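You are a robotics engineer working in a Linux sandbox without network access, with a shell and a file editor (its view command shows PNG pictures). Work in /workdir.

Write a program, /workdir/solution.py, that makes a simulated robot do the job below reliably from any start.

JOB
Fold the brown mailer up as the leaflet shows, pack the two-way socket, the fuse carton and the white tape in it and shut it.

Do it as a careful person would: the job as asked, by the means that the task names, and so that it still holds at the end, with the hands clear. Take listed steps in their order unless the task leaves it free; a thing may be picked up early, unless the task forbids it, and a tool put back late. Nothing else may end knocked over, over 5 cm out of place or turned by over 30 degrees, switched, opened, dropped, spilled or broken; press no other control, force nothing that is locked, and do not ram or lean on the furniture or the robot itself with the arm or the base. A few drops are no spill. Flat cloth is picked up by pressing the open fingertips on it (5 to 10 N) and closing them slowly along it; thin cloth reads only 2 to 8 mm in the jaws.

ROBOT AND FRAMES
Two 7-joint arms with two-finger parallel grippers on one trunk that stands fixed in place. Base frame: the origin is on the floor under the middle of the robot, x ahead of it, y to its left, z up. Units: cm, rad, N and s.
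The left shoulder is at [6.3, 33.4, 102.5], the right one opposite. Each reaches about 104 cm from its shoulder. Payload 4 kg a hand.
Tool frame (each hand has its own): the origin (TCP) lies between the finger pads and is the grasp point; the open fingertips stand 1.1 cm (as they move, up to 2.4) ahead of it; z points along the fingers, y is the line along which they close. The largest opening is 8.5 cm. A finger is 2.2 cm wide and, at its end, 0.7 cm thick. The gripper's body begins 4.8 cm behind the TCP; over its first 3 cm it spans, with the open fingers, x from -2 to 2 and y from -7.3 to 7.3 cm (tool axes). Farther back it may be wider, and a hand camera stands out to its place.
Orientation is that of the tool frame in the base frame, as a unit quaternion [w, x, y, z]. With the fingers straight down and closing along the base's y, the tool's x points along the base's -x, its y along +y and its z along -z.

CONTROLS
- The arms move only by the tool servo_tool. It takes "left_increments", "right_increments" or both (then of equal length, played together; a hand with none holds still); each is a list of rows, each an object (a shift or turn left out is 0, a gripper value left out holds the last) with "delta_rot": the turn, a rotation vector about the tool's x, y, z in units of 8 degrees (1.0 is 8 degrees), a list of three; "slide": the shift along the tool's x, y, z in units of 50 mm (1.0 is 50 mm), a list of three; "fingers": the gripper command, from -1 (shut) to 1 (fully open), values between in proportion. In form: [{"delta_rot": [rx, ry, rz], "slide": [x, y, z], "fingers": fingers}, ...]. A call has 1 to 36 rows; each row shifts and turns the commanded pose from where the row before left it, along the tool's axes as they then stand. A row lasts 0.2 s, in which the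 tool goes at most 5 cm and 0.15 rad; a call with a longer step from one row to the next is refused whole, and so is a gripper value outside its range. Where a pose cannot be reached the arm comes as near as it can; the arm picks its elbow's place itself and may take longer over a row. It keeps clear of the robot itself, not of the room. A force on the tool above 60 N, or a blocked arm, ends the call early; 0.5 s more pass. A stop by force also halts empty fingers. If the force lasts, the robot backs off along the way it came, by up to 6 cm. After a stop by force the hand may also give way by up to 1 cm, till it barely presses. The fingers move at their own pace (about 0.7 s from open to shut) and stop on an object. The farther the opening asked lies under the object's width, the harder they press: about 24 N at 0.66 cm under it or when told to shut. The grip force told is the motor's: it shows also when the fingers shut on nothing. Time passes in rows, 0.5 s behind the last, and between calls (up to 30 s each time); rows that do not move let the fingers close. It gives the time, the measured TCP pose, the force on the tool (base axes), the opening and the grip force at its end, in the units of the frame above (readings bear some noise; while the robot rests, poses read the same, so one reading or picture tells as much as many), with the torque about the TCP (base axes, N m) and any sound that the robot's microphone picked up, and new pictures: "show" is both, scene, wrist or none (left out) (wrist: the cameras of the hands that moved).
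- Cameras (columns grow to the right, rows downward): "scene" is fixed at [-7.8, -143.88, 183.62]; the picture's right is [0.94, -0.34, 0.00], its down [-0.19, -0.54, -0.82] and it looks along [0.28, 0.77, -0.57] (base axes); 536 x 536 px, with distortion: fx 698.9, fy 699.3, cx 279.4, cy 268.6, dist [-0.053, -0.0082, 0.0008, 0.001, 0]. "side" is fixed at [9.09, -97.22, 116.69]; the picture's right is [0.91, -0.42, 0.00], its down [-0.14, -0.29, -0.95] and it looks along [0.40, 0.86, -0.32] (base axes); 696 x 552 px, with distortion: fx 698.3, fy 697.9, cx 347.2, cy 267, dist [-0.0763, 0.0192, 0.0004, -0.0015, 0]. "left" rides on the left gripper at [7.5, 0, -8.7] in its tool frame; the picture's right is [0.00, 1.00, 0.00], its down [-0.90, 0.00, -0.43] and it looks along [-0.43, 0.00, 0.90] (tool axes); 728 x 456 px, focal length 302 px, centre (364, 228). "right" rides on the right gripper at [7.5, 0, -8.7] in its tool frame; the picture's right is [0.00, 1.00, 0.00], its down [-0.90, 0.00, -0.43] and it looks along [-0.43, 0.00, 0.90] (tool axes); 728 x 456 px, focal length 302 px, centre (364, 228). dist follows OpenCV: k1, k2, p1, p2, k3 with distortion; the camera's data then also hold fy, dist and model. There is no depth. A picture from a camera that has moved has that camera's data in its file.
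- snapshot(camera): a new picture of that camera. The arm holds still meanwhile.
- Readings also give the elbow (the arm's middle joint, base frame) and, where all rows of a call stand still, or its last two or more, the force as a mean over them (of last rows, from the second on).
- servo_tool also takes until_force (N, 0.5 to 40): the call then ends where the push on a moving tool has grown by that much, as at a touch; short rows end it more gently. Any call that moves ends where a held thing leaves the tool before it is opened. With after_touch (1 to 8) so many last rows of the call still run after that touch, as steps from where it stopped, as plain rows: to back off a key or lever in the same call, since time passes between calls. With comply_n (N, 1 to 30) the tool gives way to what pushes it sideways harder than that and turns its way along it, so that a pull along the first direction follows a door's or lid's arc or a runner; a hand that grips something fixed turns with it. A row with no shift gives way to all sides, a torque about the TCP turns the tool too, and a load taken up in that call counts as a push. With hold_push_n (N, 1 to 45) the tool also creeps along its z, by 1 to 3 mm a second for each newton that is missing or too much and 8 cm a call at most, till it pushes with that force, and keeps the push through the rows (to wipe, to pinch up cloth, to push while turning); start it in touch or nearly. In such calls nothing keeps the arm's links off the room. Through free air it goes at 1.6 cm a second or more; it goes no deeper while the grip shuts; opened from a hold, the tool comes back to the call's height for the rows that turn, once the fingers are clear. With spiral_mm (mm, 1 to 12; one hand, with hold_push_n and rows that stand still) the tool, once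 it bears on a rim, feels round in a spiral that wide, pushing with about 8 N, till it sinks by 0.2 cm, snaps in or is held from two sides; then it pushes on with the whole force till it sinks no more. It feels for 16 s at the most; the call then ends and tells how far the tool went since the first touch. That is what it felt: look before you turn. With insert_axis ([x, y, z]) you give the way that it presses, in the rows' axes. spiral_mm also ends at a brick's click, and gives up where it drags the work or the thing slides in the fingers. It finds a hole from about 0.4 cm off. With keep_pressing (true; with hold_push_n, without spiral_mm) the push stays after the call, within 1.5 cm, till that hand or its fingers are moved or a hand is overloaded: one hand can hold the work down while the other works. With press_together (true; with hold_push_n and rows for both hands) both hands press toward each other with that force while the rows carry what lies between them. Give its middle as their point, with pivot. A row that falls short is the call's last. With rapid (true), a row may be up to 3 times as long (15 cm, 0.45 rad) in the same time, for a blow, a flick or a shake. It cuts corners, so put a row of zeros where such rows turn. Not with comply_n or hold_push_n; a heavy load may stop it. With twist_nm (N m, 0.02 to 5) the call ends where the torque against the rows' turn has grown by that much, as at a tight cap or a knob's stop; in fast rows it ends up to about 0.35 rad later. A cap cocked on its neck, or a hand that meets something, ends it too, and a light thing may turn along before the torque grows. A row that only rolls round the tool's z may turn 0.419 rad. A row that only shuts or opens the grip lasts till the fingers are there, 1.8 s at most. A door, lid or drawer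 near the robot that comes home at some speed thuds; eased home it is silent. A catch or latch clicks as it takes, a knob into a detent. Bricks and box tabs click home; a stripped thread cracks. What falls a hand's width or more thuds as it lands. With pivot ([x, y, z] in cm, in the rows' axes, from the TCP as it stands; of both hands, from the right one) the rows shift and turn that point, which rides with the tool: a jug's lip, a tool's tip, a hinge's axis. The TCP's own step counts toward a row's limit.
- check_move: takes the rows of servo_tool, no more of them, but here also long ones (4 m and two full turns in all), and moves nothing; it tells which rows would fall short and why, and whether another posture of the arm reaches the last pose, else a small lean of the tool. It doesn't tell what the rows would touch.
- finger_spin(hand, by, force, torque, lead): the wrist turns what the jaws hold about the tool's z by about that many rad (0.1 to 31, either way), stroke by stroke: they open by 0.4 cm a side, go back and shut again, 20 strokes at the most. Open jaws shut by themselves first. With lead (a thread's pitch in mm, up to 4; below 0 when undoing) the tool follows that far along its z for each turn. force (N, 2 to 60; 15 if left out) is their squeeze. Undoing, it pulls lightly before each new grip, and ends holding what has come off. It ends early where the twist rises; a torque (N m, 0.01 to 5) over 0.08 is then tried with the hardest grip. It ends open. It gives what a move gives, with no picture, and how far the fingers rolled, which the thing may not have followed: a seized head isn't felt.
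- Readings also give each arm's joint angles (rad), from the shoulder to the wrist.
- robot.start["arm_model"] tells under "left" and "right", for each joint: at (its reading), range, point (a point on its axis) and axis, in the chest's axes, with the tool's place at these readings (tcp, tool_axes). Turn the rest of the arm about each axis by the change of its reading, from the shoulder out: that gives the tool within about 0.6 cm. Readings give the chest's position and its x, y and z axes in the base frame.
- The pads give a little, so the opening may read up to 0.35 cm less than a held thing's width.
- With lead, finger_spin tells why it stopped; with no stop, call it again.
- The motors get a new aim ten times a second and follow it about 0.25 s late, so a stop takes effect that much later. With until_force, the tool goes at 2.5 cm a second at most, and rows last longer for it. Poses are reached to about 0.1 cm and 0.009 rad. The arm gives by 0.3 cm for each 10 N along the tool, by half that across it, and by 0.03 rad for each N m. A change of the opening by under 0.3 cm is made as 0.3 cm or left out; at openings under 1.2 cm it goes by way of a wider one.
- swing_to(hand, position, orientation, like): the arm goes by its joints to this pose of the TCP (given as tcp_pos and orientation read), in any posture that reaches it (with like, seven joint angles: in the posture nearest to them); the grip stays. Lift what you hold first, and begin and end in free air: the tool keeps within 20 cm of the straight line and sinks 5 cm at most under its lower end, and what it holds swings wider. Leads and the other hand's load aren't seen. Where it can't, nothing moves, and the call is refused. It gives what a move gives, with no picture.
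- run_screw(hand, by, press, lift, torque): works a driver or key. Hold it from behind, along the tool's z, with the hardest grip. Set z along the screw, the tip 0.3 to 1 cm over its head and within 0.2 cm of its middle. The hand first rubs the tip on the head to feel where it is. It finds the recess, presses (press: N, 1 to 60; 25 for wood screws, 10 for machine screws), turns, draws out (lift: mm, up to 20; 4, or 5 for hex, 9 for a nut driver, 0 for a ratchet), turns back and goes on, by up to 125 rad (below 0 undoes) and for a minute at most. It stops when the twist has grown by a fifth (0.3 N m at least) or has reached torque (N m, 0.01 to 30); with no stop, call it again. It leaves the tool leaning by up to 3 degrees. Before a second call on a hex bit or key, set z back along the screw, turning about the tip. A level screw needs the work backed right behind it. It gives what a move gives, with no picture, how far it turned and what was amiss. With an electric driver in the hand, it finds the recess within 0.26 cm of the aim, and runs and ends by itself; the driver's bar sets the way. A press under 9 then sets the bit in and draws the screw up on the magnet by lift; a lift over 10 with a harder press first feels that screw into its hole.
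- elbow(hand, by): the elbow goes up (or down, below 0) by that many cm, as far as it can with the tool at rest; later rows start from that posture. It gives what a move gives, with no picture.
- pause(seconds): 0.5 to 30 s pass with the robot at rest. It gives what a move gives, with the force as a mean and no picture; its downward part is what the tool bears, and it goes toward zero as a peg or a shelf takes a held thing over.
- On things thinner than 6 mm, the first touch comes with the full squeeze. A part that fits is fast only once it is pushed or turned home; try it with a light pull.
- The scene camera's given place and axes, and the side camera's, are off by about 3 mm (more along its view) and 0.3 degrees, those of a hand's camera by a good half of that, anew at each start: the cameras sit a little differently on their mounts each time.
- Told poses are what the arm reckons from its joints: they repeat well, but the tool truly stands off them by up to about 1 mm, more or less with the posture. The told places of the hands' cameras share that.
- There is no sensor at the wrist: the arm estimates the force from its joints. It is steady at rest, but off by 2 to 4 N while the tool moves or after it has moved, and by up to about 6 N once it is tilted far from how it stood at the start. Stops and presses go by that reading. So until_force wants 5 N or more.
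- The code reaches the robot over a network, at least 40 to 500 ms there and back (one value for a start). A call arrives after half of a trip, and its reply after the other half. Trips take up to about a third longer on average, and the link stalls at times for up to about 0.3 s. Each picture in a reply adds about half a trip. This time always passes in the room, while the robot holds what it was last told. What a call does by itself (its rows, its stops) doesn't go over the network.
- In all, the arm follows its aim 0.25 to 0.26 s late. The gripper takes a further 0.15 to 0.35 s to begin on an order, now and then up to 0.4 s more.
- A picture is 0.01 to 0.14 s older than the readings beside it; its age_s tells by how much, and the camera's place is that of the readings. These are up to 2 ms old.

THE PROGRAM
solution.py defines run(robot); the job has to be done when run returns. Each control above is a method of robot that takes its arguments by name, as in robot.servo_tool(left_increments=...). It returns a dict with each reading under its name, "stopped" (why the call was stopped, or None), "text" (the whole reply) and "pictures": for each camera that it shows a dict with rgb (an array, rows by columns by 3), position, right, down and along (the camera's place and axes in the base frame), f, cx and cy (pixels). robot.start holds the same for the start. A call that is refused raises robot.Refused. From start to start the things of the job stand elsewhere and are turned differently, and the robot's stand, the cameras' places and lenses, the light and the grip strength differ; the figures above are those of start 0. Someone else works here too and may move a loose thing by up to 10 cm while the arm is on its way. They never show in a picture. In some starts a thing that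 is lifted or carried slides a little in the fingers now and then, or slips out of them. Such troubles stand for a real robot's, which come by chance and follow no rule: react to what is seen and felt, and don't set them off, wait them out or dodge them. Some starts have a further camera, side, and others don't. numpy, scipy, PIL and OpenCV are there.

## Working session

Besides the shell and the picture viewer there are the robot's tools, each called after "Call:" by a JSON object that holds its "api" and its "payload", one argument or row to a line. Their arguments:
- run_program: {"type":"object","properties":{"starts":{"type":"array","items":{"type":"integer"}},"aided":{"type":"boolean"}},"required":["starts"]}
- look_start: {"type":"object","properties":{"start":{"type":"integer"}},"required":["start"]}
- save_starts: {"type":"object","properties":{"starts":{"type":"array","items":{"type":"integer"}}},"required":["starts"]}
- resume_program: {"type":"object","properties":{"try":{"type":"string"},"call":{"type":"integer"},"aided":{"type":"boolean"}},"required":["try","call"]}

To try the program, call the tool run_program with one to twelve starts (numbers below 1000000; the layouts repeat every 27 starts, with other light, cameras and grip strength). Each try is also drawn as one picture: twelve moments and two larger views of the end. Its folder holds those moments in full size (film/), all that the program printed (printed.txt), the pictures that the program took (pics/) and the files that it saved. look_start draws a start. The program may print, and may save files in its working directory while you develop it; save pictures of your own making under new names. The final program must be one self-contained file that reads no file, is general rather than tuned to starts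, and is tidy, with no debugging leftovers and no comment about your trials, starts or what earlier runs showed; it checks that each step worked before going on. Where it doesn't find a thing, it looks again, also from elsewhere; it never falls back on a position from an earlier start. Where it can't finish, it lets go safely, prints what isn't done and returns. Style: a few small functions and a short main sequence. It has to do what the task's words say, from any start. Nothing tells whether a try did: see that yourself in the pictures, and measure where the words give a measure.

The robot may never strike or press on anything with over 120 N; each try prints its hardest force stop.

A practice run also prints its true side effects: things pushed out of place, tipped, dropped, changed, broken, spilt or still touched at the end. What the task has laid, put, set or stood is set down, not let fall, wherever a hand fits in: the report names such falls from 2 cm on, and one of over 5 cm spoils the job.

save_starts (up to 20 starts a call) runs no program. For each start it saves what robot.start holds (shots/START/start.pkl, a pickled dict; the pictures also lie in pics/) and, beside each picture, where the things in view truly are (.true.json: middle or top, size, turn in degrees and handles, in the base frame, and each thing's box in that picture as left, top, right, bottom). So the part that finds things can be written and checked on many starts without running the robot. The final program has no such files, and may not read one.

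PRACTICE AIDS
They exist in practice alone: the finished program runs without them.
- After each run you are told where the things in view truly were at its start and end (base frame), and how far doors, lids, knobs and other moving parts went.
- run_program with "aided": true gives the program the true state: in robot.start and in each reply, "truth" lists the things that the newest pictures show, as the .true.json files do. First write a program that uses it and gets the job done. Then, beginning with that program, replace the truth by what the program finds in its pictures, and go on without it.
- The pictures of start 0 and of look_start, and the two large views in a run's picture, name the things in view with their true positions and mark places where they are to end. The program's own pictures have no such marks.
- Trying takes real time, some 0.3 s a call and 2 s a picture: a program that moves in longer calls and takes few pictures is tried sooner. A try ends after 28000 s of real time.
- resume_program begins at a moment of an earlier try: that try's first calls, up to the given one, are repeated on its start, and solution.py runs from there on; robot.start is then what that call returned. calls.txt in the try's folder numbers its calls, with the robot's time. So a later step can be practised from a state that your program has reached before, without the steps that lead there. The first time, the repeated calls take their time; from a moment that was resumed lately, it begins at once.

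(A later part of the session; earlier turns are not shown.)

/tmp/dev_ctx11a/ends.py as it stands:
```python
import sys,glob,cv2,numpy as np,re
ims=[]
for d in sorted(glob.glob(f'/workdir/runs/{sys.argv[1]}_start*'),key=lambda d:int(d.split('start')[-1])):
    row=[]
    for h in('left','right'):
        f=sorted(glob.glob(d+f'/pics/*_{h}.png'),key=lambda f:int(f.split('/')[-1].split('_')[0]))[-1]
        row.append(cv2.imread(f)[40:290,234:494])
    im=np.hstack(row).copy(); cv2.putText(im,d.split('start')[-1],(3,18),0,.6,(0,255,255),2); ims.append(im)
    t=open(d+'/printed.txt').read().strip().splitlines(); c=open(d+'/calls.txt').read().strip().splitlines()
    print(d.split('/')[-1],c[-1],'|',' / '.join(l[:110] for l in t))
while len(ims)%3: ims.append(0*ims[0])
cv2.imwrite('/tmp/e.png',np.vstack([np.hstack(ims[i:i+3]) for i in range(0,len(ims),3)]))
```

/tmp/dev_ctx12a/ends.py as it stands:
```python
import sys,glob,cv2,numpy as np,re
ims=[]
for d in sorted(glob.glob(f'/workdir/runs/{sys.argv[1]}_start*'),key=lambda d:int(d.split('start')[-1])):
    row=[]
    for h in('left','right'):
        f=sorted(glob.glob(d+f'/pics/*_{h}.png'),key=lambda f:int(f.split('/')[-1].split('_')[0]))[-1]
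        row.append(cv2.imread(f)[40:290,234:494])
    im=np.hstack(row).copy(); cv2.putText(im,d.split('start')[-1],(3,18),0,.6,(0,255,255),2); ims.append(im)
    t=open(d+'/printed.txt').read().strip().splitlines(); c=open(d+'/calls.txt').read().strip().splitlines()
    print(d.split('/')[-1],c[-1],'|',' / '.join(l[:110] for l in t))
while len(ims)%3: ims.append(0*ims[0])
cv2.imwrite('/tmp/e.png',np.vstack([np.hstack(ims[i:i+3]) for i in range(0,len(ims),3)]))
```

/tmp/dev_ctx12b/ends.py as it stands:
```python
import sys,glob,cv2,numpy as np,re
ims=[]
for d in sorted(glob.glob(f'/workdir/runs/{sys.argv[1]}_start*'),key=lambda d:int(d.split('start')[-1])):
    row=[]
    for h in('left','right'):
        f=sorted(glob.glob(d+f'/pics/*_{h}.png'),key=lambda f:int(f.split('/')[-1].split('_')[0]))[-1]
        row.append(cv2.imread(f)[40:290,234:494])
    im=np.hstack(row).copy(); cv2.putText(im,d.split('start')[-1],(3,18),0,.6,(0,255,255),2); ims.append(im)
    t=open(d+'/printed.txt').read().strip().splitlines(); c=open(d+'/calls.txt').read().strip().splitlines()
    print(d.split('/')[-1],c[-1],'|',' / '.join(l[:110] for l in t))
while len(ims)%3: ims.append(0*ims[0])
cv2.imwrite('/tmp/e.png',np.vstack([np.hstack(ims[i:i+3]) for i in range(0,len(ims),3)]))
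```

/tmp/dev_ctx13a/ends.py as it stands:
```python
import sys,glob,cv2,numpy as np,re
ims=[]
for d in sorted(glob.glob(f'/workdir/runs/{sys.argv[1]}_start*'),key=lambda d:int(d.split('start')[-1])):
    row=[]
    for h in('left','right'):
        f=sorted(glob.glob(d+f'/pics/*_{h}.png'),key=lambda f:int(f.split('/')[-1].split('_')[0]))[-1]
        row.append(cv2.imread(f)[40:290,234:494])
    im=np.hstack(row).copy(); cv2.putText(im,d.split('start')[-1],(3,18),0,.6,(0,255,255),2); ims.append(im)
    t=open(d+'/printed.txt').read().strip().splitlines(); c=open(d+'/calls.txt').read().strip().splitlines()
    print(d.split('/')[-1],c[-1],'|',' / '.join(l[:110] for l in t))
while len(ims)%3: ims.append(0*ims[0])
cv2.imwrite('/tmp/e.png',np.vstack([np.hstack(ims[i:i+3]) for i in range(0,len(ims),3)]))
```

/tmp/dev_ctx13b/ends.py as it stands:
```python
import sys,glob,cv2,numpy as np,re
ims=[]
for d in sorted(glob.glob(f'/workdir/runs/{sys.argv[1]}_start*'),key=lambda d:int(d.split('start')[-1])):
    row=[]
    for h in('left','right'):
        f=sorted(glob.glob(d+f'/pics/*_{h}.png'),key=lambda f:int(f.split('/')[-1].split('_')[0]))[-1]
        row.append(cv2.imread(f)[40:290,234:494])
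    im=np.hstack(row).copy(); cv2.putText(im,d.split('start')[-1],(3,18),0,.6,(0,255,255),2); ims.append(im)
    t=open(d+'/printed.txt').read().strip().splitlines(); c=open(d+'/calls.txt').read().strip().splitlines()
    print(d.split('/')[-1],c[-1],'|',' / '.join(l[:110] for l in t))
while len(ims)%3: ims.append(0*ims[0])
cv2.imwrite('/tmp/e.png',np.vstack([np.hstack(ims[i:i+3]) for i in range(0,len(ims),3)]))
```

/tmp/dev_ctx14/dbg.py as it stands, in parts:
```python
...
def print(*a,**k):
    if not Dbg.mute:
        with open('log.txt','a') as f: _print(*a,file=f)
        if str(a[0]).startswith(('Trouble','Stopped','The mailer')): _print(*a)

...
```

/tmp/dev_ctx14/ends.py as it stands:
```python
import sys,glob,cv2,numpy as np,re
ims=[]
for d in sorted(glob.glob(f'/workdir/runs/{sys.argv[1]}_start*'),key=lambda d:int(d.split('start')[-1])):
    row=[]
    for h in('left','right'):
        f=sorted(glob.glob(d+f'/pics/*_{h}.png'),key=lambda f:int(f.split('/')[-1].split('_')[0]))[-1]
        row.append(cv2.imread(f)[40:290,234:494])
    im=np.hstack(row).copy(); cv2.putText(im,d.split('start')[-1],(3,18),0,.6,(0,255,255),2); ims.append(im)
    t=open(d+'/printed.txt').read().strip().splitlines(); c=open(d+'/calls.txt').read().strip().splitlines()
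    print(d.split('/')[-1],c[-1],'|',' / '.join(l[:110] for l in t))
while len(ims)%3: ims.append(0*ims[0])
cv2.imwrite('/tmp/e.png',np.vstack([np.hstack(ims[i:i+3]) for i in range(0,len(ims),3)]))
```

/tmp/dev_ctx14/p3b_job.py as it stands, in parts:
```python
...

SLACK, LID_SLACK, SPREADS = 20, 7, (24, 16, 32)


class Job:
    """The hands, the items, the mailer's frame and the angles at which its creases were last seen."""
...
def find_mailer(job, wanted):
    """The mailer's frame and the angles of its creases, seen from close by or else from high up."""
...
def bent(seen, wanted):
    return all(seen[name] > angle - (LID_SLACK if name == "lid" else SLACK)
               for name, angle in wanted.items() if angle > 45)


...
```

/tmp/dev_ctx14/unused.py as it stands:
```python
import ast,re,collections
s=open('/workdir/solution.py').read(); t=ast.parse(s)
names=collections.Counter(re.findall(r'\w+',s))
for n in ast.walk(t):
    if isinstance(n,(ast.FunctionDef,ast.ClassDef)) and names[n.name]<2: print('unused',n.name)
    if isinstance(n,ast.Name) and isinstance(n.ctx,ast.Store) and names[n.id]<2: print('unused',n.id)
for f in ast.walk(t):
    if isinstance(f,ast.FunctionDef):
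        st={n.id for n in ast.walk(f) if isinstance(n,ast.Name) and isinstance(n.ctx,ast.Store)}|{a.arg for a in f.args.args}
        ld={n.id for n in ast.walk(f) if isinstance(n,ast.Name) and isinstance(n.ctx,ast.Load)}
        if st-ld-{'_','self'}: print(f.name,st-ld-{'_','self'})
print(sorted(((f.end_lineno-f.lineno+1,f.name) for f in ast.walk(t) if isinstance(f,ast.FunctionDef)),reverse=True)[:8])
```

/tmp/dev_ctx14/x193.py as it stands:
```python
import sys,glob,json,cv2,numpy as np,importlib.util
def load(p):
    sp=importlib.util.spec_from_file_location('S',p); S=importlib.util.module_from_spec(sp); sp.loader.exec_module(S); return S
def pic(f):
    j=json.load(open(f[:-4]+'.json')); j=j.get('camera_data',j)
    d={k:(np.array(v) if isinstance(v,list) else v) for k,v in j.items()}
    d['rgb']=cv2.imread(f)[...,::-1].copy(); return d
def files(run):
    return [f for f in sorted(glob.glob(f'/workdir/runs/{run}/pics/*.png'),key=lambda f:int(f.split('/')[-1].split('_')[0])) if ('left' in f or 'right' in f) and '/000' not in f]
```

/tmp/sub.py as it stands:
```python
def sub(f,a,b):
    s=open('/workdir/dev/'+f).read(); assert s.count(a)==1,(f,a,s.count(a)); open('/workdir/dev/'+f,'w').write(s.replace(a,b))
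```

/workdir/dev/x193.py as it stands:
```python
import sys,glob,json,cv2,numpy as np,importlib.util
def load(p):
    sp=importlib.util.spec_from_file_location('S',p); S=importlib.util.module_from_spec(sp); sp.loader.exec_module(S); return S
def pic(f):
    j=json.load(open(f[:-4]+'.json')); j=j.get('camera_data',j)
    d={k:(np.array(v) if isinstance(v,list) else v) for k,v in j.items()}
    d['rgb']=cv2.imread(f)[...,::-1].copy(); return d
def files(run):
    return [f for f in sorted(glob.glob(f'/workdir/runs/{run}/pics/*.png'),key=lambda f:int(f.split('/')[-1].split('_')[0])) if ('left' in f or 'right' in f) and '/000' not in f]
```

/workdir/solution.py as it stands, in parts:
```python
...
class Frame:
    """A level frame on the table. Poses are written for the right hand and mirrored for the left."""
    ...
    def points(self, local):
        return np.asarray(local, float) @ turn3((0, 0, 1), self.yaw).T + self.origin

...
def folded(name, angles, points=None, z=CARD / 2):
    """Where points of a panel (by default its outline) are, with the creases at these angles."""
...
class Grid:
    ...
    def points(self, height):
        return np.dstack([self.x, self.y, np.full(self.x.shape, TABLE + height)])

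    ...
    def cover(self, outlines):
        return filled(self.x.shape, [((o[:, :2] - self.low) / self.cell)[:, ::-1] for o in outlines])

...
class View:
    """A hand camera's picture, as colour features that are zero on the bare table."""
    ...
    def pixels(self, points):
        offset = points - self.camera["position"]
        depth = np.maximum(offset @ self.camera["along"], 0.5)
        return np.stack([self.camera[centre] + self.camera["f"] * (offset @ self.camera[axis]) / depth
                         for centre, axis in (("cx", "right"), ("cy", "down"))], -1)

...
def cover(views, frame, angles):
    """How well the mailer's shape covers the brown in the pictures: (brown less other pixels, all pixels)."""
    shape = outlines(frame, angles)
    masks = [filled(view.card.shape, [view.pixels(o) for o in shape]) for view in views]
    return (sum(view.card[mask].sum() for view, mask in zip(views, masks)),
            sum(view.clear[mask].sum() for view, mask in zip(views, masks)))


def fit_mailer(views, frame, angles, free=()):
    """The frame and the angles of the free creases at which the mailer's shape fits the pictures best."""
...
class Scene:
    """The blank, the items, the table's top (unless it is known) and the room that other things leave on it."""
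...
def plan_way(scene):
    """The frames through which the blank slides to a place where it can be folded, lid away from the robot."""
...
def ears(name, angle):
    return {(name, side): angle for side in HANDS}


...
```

```bash
cd /workdir; python3 dev/ends.py 096; for s in 219 221; do echo $s; ls runs/096_start$s/pics | grep -E "(left|right).png" | sed 's/_left.png/l/;s/_right.png/r/' | tr '\n' ' '; echo; done
```

```text
096_start210 550 1436.5 s swing_to | The mailer is folded, packed and shut.
096_start211 529 1517.0 s swing_to | The mailer is folded, packed and shut.
096_start212 536 1584.9 s swing_to | The mailer is folded, packed and shut.
096_start213 610 1513.8 s swing_to | Trouble: an item slipped out of the fingers / Trouble: an item slipped out of the fingers / The mailer is folded, packed and shut.
096_start214 607 1511.1 s swing_to | Trouble: an item slipped out of the fingers / The mailer is folded, packed and shut.
096_start215 528 1389.5 s swing_to | The mailer is folded, packed and shut.
096_start216 527 1404.3 s swing_to | The mailer is folded, packed and shut.
096_start217 528 1447.5 s swing_to | The mailer is folded, packed and shut.
096_start218 507 1375.4 s swing_to | The mailer is folded, packed and shut.
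096_start219 631 1772.8 s swing_to | Trouble: an item slipped out of the fingers / Trouble: an item slipped out of the fingers / Trouble: a fold is not as it should be / Trouble: a fold is not as it should be / The mailer is folded, packed and shut.
096_start220 508 1363.9 s swing_to | The mailer is folded, packed and shut.
096_start221 605 1822.9 s swing_to | Trouble: a fold is not as it should be / Trouble: an item slipped out of the fingers / The mailer is folded, packed and shut.
219
000l 000r 007r 008l 010r 011l 020r 036r 037l 040r 041l 049l 061r 062l 065r 066l 074l 089r 090l 092r 093l 101l 115r 116l 118r 119l 125r 126l 138r 139l 141r 142l 175r 176l 225r 226l 255r 256l 284r 285l 311r 312l 359r 360l 402r 403l 422r 423l 425r 426l 433r 440r 450r 455r 456l 458r 459l 467l 474l 480l 490l 496r 497l 499r 500l 507l 513l 520l 526r 527l 529r 530l 551r 552l 554r 555l 576r 577l 579r 580l 601r 602l 604r 605l 626r 627l 629r 630l 651r 652l 654r 655l 685r 686l 688r 689l 
221
000l 000r 007r 008l 010r 012l 020r 028r 033r 034l 037r 038l 046r 062r 063l 065r 067l 074r 075l 087r 088l 090r 091l 126r 127l 160r 161l 209r 210l 238r 239l 267r 268l 294r 295l 346r 347l 394r 395l 414r 415l 417r 418l 425r 431r 442r 447r 448l 450r 451l 458r 465r 469r 471r 473r 476r 477l 479r 480l 487r 488l 490r 491l 499l 505l 514l 520r 521l 523r 524l 531l 537l 544l 549r 550l 553r 554l 575r 576l 578r 579l 600r 601l 603r 604l 624r 625l 628r 629l 659r 660l 662r 663l 
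```

View /tmp/e.png

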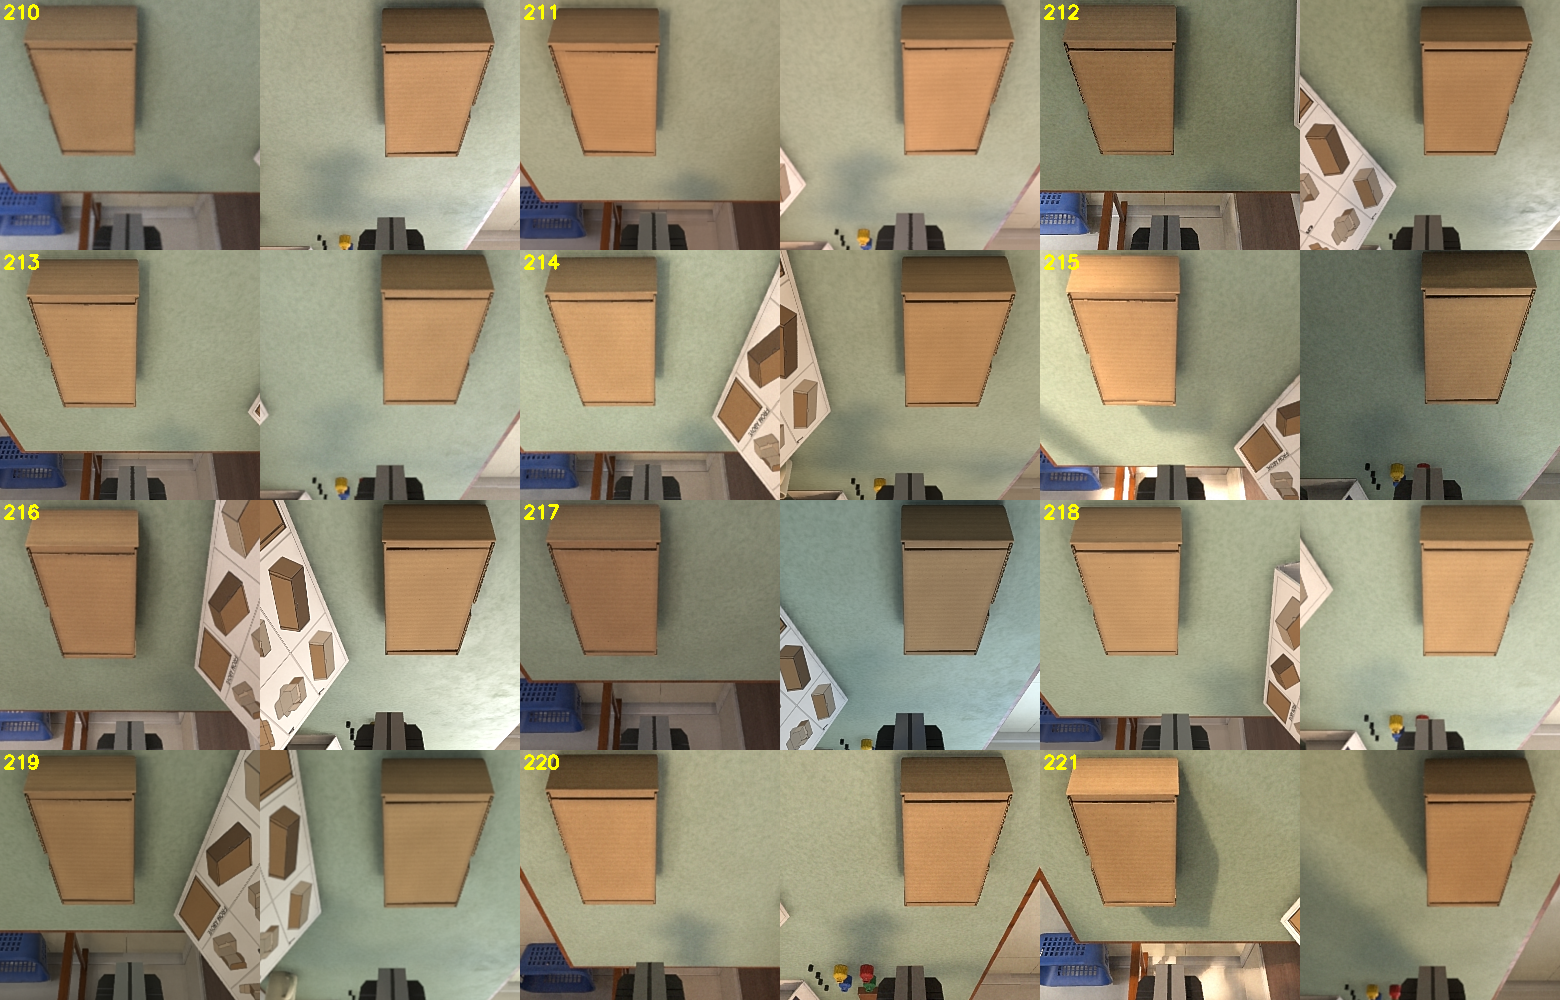

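```bash
cd /workdir; cat > /tmp/w.py <<'E'
exec(open('/workdir/dev/x193.py').read())
S=load('/workdir/solution.py')
run='096_start219'; F={int(f.split('/')[-1].split('_')[0]):f for f in files(run)}
base={'front':89,'back':89,'lid':0,'tuck':63,**S.ears('front ear',88),**S.ears('back ear',88),**S.ears('outer',90),**S.ears('top',90),**S.ears('inner',90),('wing',-1):-4}
rows=[]
for n in (576,601,626,651):
    P=[pic(F[k]) for k in (n,n+1,n+3,n+4)]; V=[S.View(p,0) for p in P]
    for name,ang in ((('wing',1),{('wing',1):88}),(('wing',-1),{('wing',1):88,('wing',-1):88})):
        fr,seen=S.fit_mailer(V,S.Frame(52.8,0.2,72,-90),{**base,**ang},['lid',name]); s,a=S.cover(V,fr,seen)
        print(n,name,round(seen[name]),round(seen['lid']),round(s/a,2))
    rows.append(np.hstack([np.hstack([p['rgb'][20:290,254:474,::-1],cv2.cvtColor(np.uint8((v.card+1)*127),cv2.COLOR_GRAY2BGR)[20:290,254:474]]) for p,v in zip(P,V)]))
cv2.imwrite('/tmp/v.png',np.vstack(rows))
E
python3 /tmp/w.py
```

```text
576 ('wing', 1) 90 2 0.81
576 ('wing', -1) 3 2 0.82
601 ('wing', 1) 89 1 0.78
601 ('wing', -1) 61 0 0.83
626 ('wing', 1) 89 2 0.79
626 ('wing', -1) 62 1 0.83
651 ('wing', 1) 91 2 0.79
651 ('wing', -1) 57 1 0.83
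```

View /tmp/v.png

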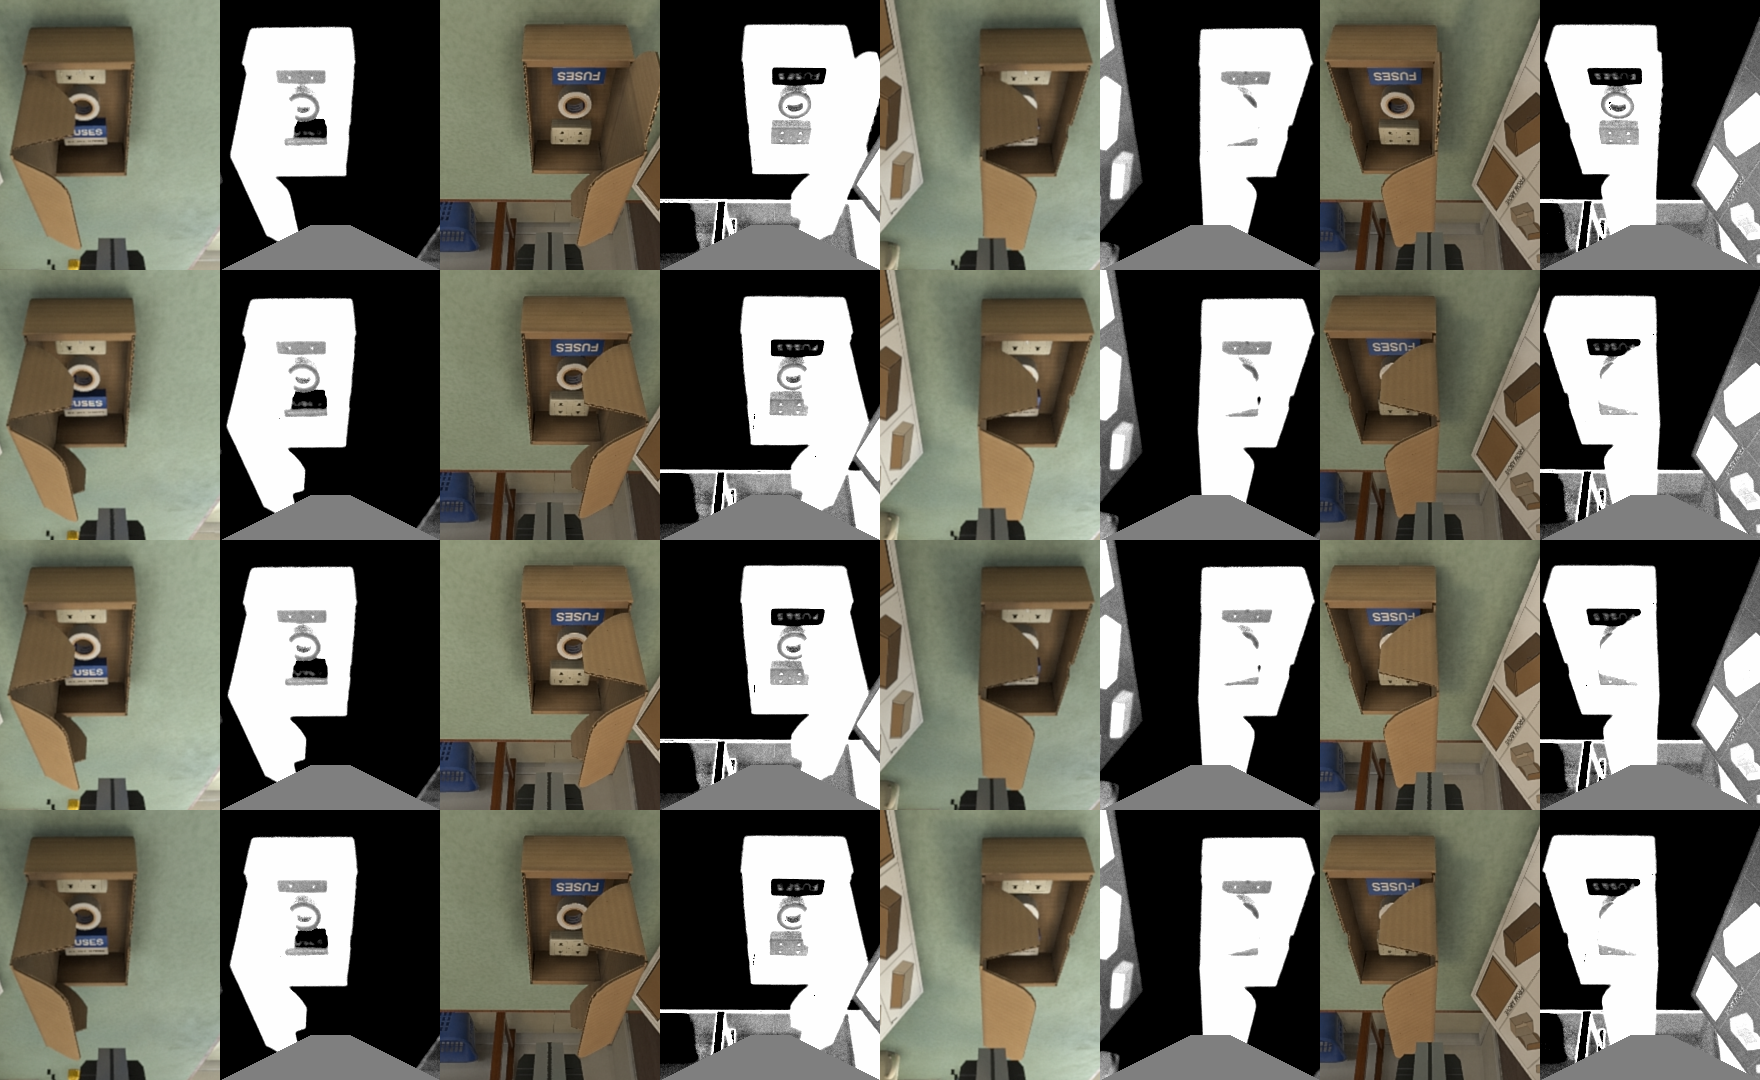

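```bash
cd /workdir; cat > /tmp/w2.py <<'E'
exec(open('/workdir/dev/x193.py').read())
S=load('/workdir/solution.py')
run='096_start219'; F={int(f.split('/')[-1].split('_')[0]):f for f in files(run)}
base={'front':89,'back':89,'lid':0,'tuck':63,**S.ears('front ear',88),**S.ears('back ear',88),**S.ears('outer',90),**S.ears('top',90),**S.ears('inner',90),('wing',-1):88,('wing',1):88}
n=601;name=('wing',-1)
P=[pic(F[k]) for k in (n,n+1,n+3,n+4)]; V=[S.View(p,0) for p in P]
fr,seen=S.fit_mailer(V,S.Frame(52.8,0.2,72,-90),base,['lid',name]); print(fr.origin,fr.yaw)
ref=[S.cover([v],fr,{**seen,name:90})[0] for v in V]
for a in range(-10,160,10):
    d=[round(float(S.cover([v],fr,{**seen,name:a})[0]-r)) for v,r in zip(V,ref)]; print(a,d,sum(d))
rows=[]
for a in (60,90):
    row=[]
    for p,v in zip(P,V):
        im=p['rgb'][...,::-1].copy(); im=cv2.resize(im,None,fx=2,fy=2)
        for nm in S.PANELS:
            o=fr.points(S.folded(nm,{**seen,name:a})); cv2.polylines(im,[np.int32(2*v.pixels(o))],True,(0,0,255) if nm==name else (0,255,255),1)
        row.append(im[40:580,508:948])
    rows.append(np.hstack(row))
cv2.imwrite('/tmp/v.png',np.vstack(rows))
E
python3 /tmp/w2.py
```

```text
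[53.   0.2 72. ] -88.4
-10 [-227, -2349, 17, -840] -3399
0 [-224, -1677, 0, -135] -2036
10 [-216, -952, 0, 0] -1168
20 [-197, -147, 0, 0] -344
30 [-121, -1, 0, 0] -122
40 [14, -1, 0, 0] 13
50 [99, -1, 0, 0] 98
60 [125, -1, 0, 0] 124
70 [73, 0, 0, 0] 73
80 [12, 0, 0, 0] 12
90 [0, 0, 0, 0] 0
100 [41, 0, 0, 0] 41
110 [75, 0, 0, 0] 75
120 [88, 0, 0, 0] 88
130 [19, 0, 0, 0] 19
140 [-57, 0, 0, 0] -57
150 [-140, 0, 0, 0] -140
```

View /tmp/v.png

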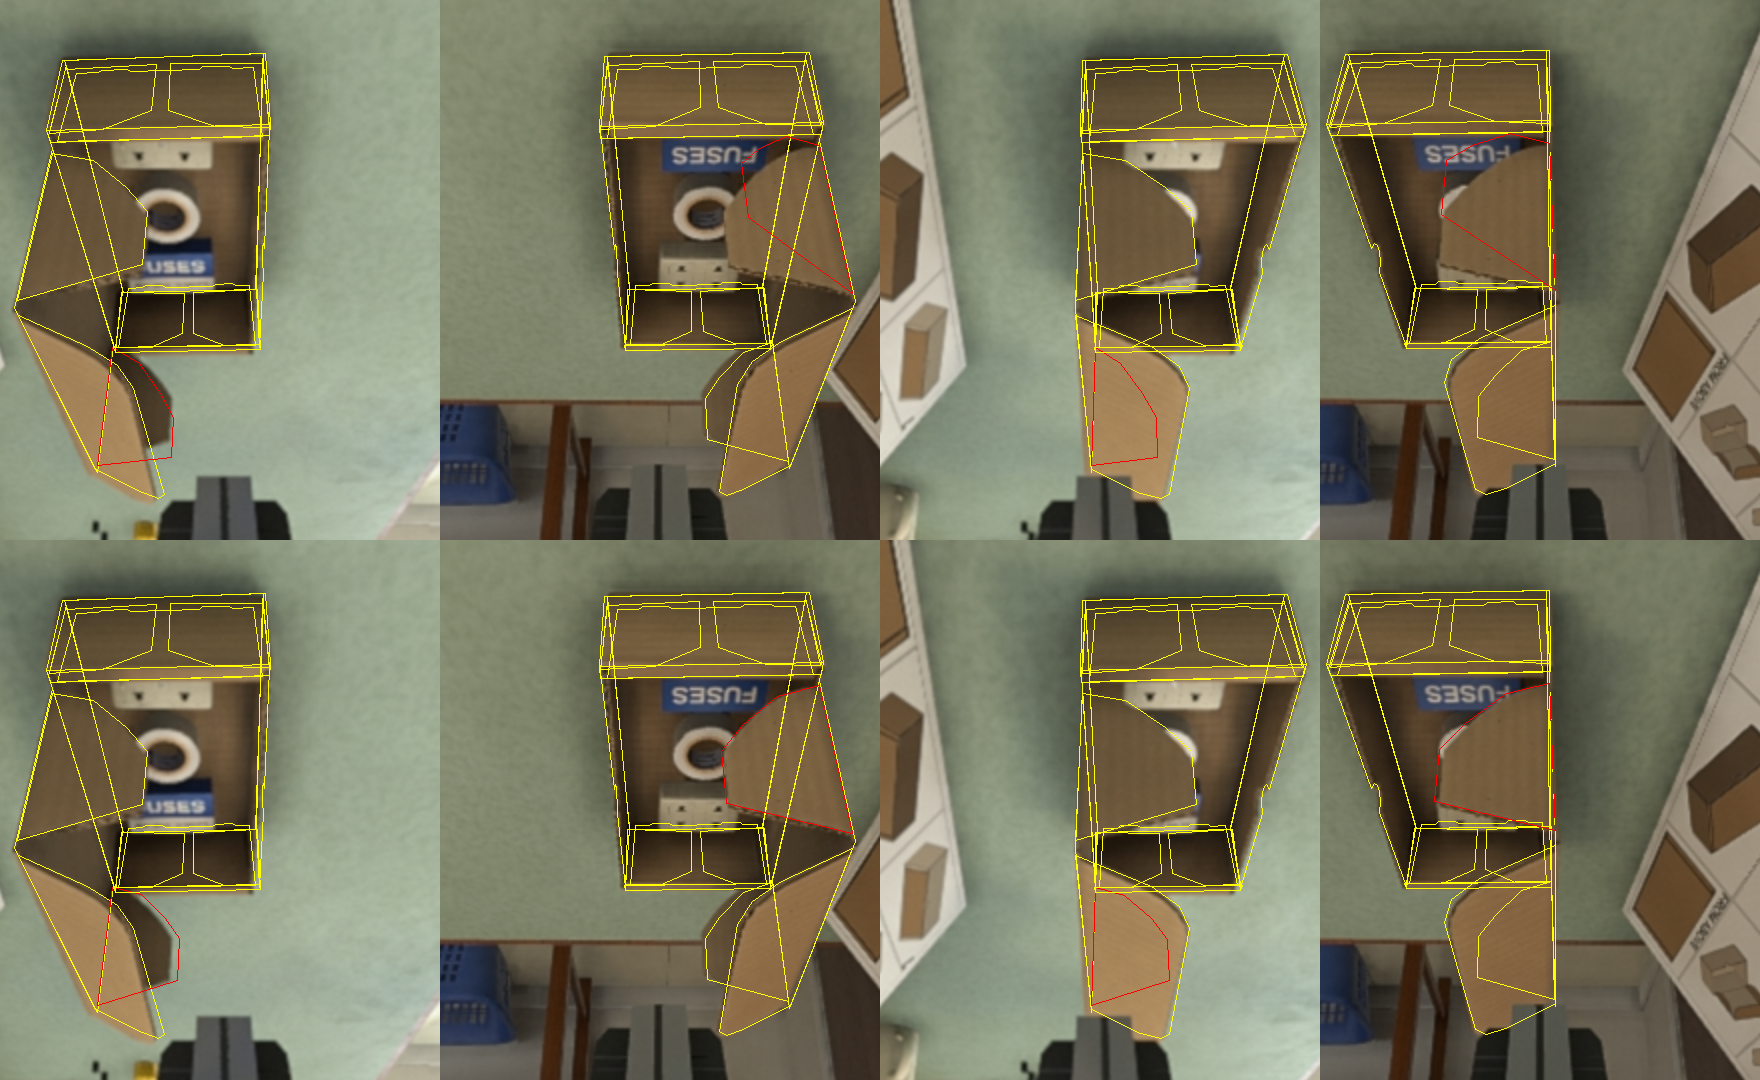

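```bash
cd /workdir; python3 - <<'E'
import cv2,numpy as np
d='/workdir/runs/096_start221/pics/'
cv2.imwrite('/tmp/v.png',np.vstack([np.hstack([cv2.imread(d+f'{n:03d}_right.png')[:320],cv2.imread(d+f'{n+1:03d}_left.png')[:320]]) for n in (126,160)]))
E
sed -n '85,150p' runs/096_start221/calls.txt | tr '\n' ';'; ls runs/096_start221
```

```text
85 201.8 s servo_tool;86 205.8 s pause;87 208.2 s servo_tool;88 210.1 s servo_tool;89 217.3 s servo_tool;90 221.7 s servo_tool;91 232.8 s pause;92 236.0 s servo_tool;93 239.0 s servo_tool;94 240.9 s servo_tool;95 245.1 s servo_tool;96 249.1 s servo_tool;97 254.6 s servo_tool;98 255.1 s snapshot;99 255.8 s snapshot;100 257.9 s swing_to;101 259.6 s swing_to;102 261.2 s servo_tool;103 269.5 s servo_tool;104 272.1 s servo_tool;105 277.1 s servo_tool;106 281.8 s servo_tool;107 284.6 s servo_tool;108 286.4 s servo_tool;109 287.5 s servo_tool;110 290.5 s servo_tool;111 292.1 s servo_tool;112 294.2 s servo_tool;113 299.6 s servo_tool;114 303.6 s pause;115 306.0 s servo_tool;116 308.5 s servo_tool;117 315.7 s servo_tool;118 320.1 s servo_tool;119 331.0 s pause;120 334.2 s servo_tool;121 337.4 s servo_tool;122 339.3 s servo_tool;123 344.2 s servo_tool;124 348.3 s servo_tool;125 353.7 s servo_tool;126 354.1 s snapshot;127 354.8 s snapshot;128 356.6 s swing_to;129 357.9 s swing_to;130 359.5 s servo_tool;131 365.5 s servo_tool;132 368.0 s servo_tool;133 373.0 s servo_tool;134 376.4 s servo_tool;135 379.6 s servo_tool;136 381.4 s servo_tool;137 382.6 s servo_tool;138 385.4 s servo_tool;139 386.9 s servo_tool;140 389.0 s servo_tool;141 393.0 s servo_tool;142 397.0 s pause;143 399.2 s servo_tool;144 401.1 s servo_tool;145 403.8 s servo_tool;146 405.6 s servo_tool;147 406.9 s servo_tool;148 409.6 s servo_tool;149 414.4 s servo_tool;150 420.0 s servo_tool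;calls.txt
film
film.png
pics
printed.txt
solution.py
```

View /tmp/v.png

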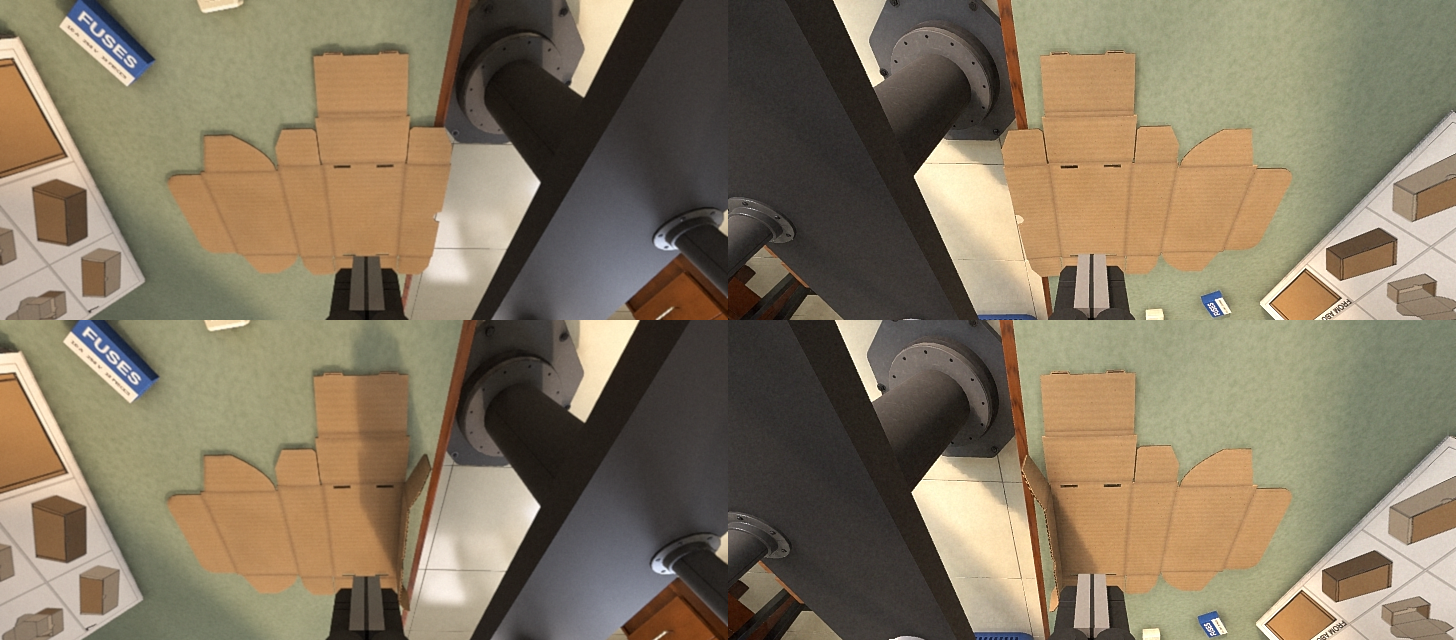

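```bash
cd /workdir; cat > /tmp/ne.py <<'E'
exec(open('/workdir/dev/x193.py').read())
cv2.setNumThreads(1)
S=load('/workdir/solution.py')
def one(run):
    F=files(run); P=[pic(f) for f in F[:4]]; V=[S.View(p,0) for p in P]
    try:
        sc=S.Scene(V,None); way=S.plan_way(sc)
    except Exception as e: return run,None,None,0
    t=open(f'/workdir/runs/{run}/printed.txt').read()
    return run,sc.near_edge,way[-1].origin[0],t.count('a fold is not')
if __name__=='__main__':
    from multiprocessing import Pool
    runs=[d.split('/')[-1] for g in sys.argv[1:] for d in sorted(glob.glob('/workdir/runs/'+g))]
    for r,e,x,n in sorted(Pool(2).map(one,runs,1),key=lambda r:int(r[0].split('start')[1])%27):
        if e is not None and (x-e<9 or n or x<40 or r.startswith('084')): print(r,int(r.split('start')[1])%27,f'edge {e:.1f} x {x:.1f} d {x-e:.1f}',n)
E
OMP_NUM_THREADS=1 timeout 570 python3 /tmp/ne.py '096_*' '095_*' '093_*' '092_*' '084_*'
```

```text
096_start216 0 edge 21.2 x 37.2 d 16.0 0
093_start189 0 edge 21.6 x 37.1 d 15.5 0
096_start219 3 edge 22.0 x 37.0 d 15.0 2
093_start192 3 edge 21.2 x 36.7 d 15.5 1
096_start220 4 edge 36.4 x 43.8 d 7.4 0
093_start193 4 edge 36.4 x 43.8 d 7.4 0
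096_start221 5 edge 36.4 x 43.8 d 7.4 1
093_start194 5 edge 36.4 x 43.8 d 7.4 0
093_start197 8 edge 36.4 x 43.8 d 7.4 0
095_start198 9 edge 32.0 x 40.0 d 8.0 0
084_start1092 12 edge 21.6 x 44.1 d 22.5 1
095_start202 13 edge 36.4 x 43.8 d 7.4 0
092_start175 13 edge 36.4 x 43.8 d 7.4 0
084_start1093 13 edge 36.4 x 43.8 d 7.4 0
095_start203 14 edge 36.8 x 44.2 d 7.4 0
092_start176 14 edge 36.8 x 44.2 d 7.4 0
084_start1094 14 edge 36.4 x 43.8 d 7.4 0
084_start1095 15 edge 26.4 x 43.9 d 17.5 0
095_start205 16 edge 36.4 x 43.8 d 7.4 0
092_start178 16 edge 36.4 x 43.8 d 7.4 0
084_start1096 16 edge 36.8 x 44.2 d 7.4 0
095_start206 17 edge 36.4 x 43.8 d 7.4 0
092_start179 17 edge 36.4 x 43.8 d 7.4 0
095_start207 18 edge 22.0 x 39.0 d 17.0 0
092_start180 18 edge 21.2 x 38.7 d 17.5 0
084_start1098 18 edge 21.2 x 38.7 d 17.5 0
084_start1099 19 edge 31.6 x 45.1 d 13.5 0
095_start209 20 edge 36.8 x 44.2 d 7.4 0
092_start182 20 edge 36.4 x 43.8 d 7.4 0
084_start1100 20 edge 36.8 x 44.2 d 7.4 0
084_start1101 21 edge 31.6 x 45.1 d 13.5 0
084_start1102 22 edge 31.6 x 45.1 d 13.5 1
084_start1103 23 edge 21.6 x 41.6 d 20.0 0
084_start1104 24 edge 31.6 x 45.1 d 13.5 0
```

```bash
cd /workdir; python3 - <<'E'
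exec(open('/tmp/sub.py').read())
sub('p3b_job.py',"SLACK, LID_SLACK, SPREADS = 20, 7, (24, 16, 32)\n",
"""SLACK, SPREADS = 20, (24, 16, 32)
# A wing that is turned in lies within the box's outline, so its angle is seen only roughly.
SLACKS = {"lid": 7, ("wing", 1): 50, ("wing", -1): 50}
""")
sub('p3b_job.py',"""    return all(seen[name] > angle - (LID_SLACK if name == "lid" else SLACK)
               for name, angle in wanted.items() if angle > 45)
""","""    return all(seen[name] > angle - SLACKS.get(name, SLACK) for name, angle in wanted.items() if angle > 45)
""")
E
dev/final; python3 dev/unused.py; awk 'length>120' solution.py; diff solution.py /tmp/solution_095.py; cp solution.py /tmp/solution_097.py; rm -rf /tmp/dev_ctx14b; cp -r dev /tmp/dev_ctx14b
cat > /tmp/w3.py <<'E'
"""the wing checks on saved unaided runs: the look after the step must pass, the one before must not"""
exec(open('/workdir/dev/x193.py').read())
cv2.setNumThreads(1)
S=load('/workdir/solution.py')
base={'front':89,'back':89,'lid':0,'tuck':63,**S.ears('front ear',88),**S.ears('back ear',88),**S.ears('outer',90),**S.ears('top',90),**S.ears('inner',90),('wing',-1):-4}
class J:
    walled=S.Job.walled; angle=S.Job.angle
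def one(run):
    F=files(run); looks=[F[len(F)-4*(k+1):len(F)-4*k] for k in range(1,4)][::-1]  # tuck, right wing, left wing
    VV=[[S.View(pic(f),0) for f in L] for L in looks]; out=[]
    fr,_=S.fit_mailer(VV[0],S.Frame(53,-0.3,72,-90),base,['lid']); fr=S.Frame(*fr.origin,-90)
    for i,(name,ang) in enumerate(((('wing',1),base),(('wing',-1),{**base,('wing',1):88}))):
        for V in (VV[i],VV[i+1]):
            j=J(); j.box=fr; j.angles=ang; j.look=lambda:V
            _,seen=S.find_mailer(j,{name:88}); out.append(round(seen[name]))
    return run,out
if __name__=='__main__':
    from multiprocessing import Pool
    runs=[d.split('/')[-1] for g in sys.argv[1:] for d in sorted(glob.glob('/workdir/runs/'+g)) if '219' not in d]
    R=Pool(2).map(one,runs,1)
    for k,l in enumerate(('right before','right after','left before','left after')): print(l,sorted(o[k] for _,o in R))
E
OMP_NUM_THREADS=1 timeout 570 python3 /tmp/w3.py '096_*' '095_*'
```

```text
[(30, 'move'), (29, 'shut_lid'), (28, 'pick'), (24, 'prise_up'), (24, 'lay_out'), (22, 'fold_back'), (21, 'make_panels'), (20, 'raise_back')]
488,490c488
< SLACK, SPREADS = 20, (24, 16, 32)
< # A wing that is turned in lies within the box's outline, so its angle is seen only roughly.
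< SLACKS = {"lid": 7, ("wing", 1): 50, ("wing", -1): 50}
---
> SLACK, LID_SLACK, SPREADS = 20, 7, (24, 16, 32)
627c625,626
<     return all(seen[name] > angle - SLACKS.get(name, SLACK) for name, angle in wanted.items() if angle > 45)
---
>     return all(seen[name] > angle - (LID_SLACK if name == "lid" else SLACK)
>                for name, angle in wanted.items() if angle > 45)
right before [0, 3, 3, 3, 3, 3, 3, 4, 4, 4, 4, 5, 5, 5, 5, 6, 57, 146, 146, 147, 148, 149, 149]
right after [84, 84, 86, 87, 88, 89, 89, 89, 90, 90, 90, 90, 91, 92, 92, 92, 93, 94, 94, 94, 95, 99, 99]
left before [-3, -2, -1, -1, -1, -1, -1, -1, -1, -1, -1, 0, 0, 0, 0, 0, 0, 0, 1, 3, 147, 153, 159]
left after [77, 80, 85, 86, 86, 86, 87, 87, 90, 92, 96, 99, 99, 101, 101, 103, 104, 105, 106, 112, 112, 112, 113]
```

```bash
cd /workdir; python3 - <<'E'
exec(open('/tmp/sub.py').read())
sub('p3b_job.py',"SLACK, SPREADS = 20, (24, 16, 32)\n","SLACK, OVERBENT, SPREADS = 20, 50, (24, 16, 32)\n")
sub('p3b_job.py',"""    return all(seen[name] > angle - SLACKS.get(name, SLACK) for name, angle in wanted.items() if angle > 45)
""","""    return all(-SLACKS.get(name, SLACK) < seen[name] - angle < OVERBENT for name, angle in wanted.items() if angle > 45)
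""")
E
dev/final; awk 'length>120' solution.py; cp solution.py /tmp/solution_097.py; rm -rf /tmp/dev_ctx14b; cp -r dev /tmp/dev_ctx14b; OMP_NUM_THREADS=1 timeout 570 python3 /tmp/w3.py '096_*' '095_*'
```

```text
right before [0, 2, 2, 3, 3, 3, 3, 3, 3, 3, 3, 4, 4, 4, 4, 4, 4, 5, 5, 5, 5, 6, 57]
right after [84, 84, 86, 87, 88, 89, 89, 89, 90, 90, 90, 90, 91, 92, 92, 92, 93, 94, 94, 94, 95, 99, 99]
left before [-4, -3, -3, -3, -2, -1, -1, -1, -1, -1, -1, -1, -1, -1, 0, 0, 0, 0, 0, 0, 0, 1, 3]
left after [77, 80, 85, 86, 86, 86, 87, 87, 90, 92, 96, 99, 99, 101, 101, 103, 104, 105, 106, 112, 112, 112, 113]
```

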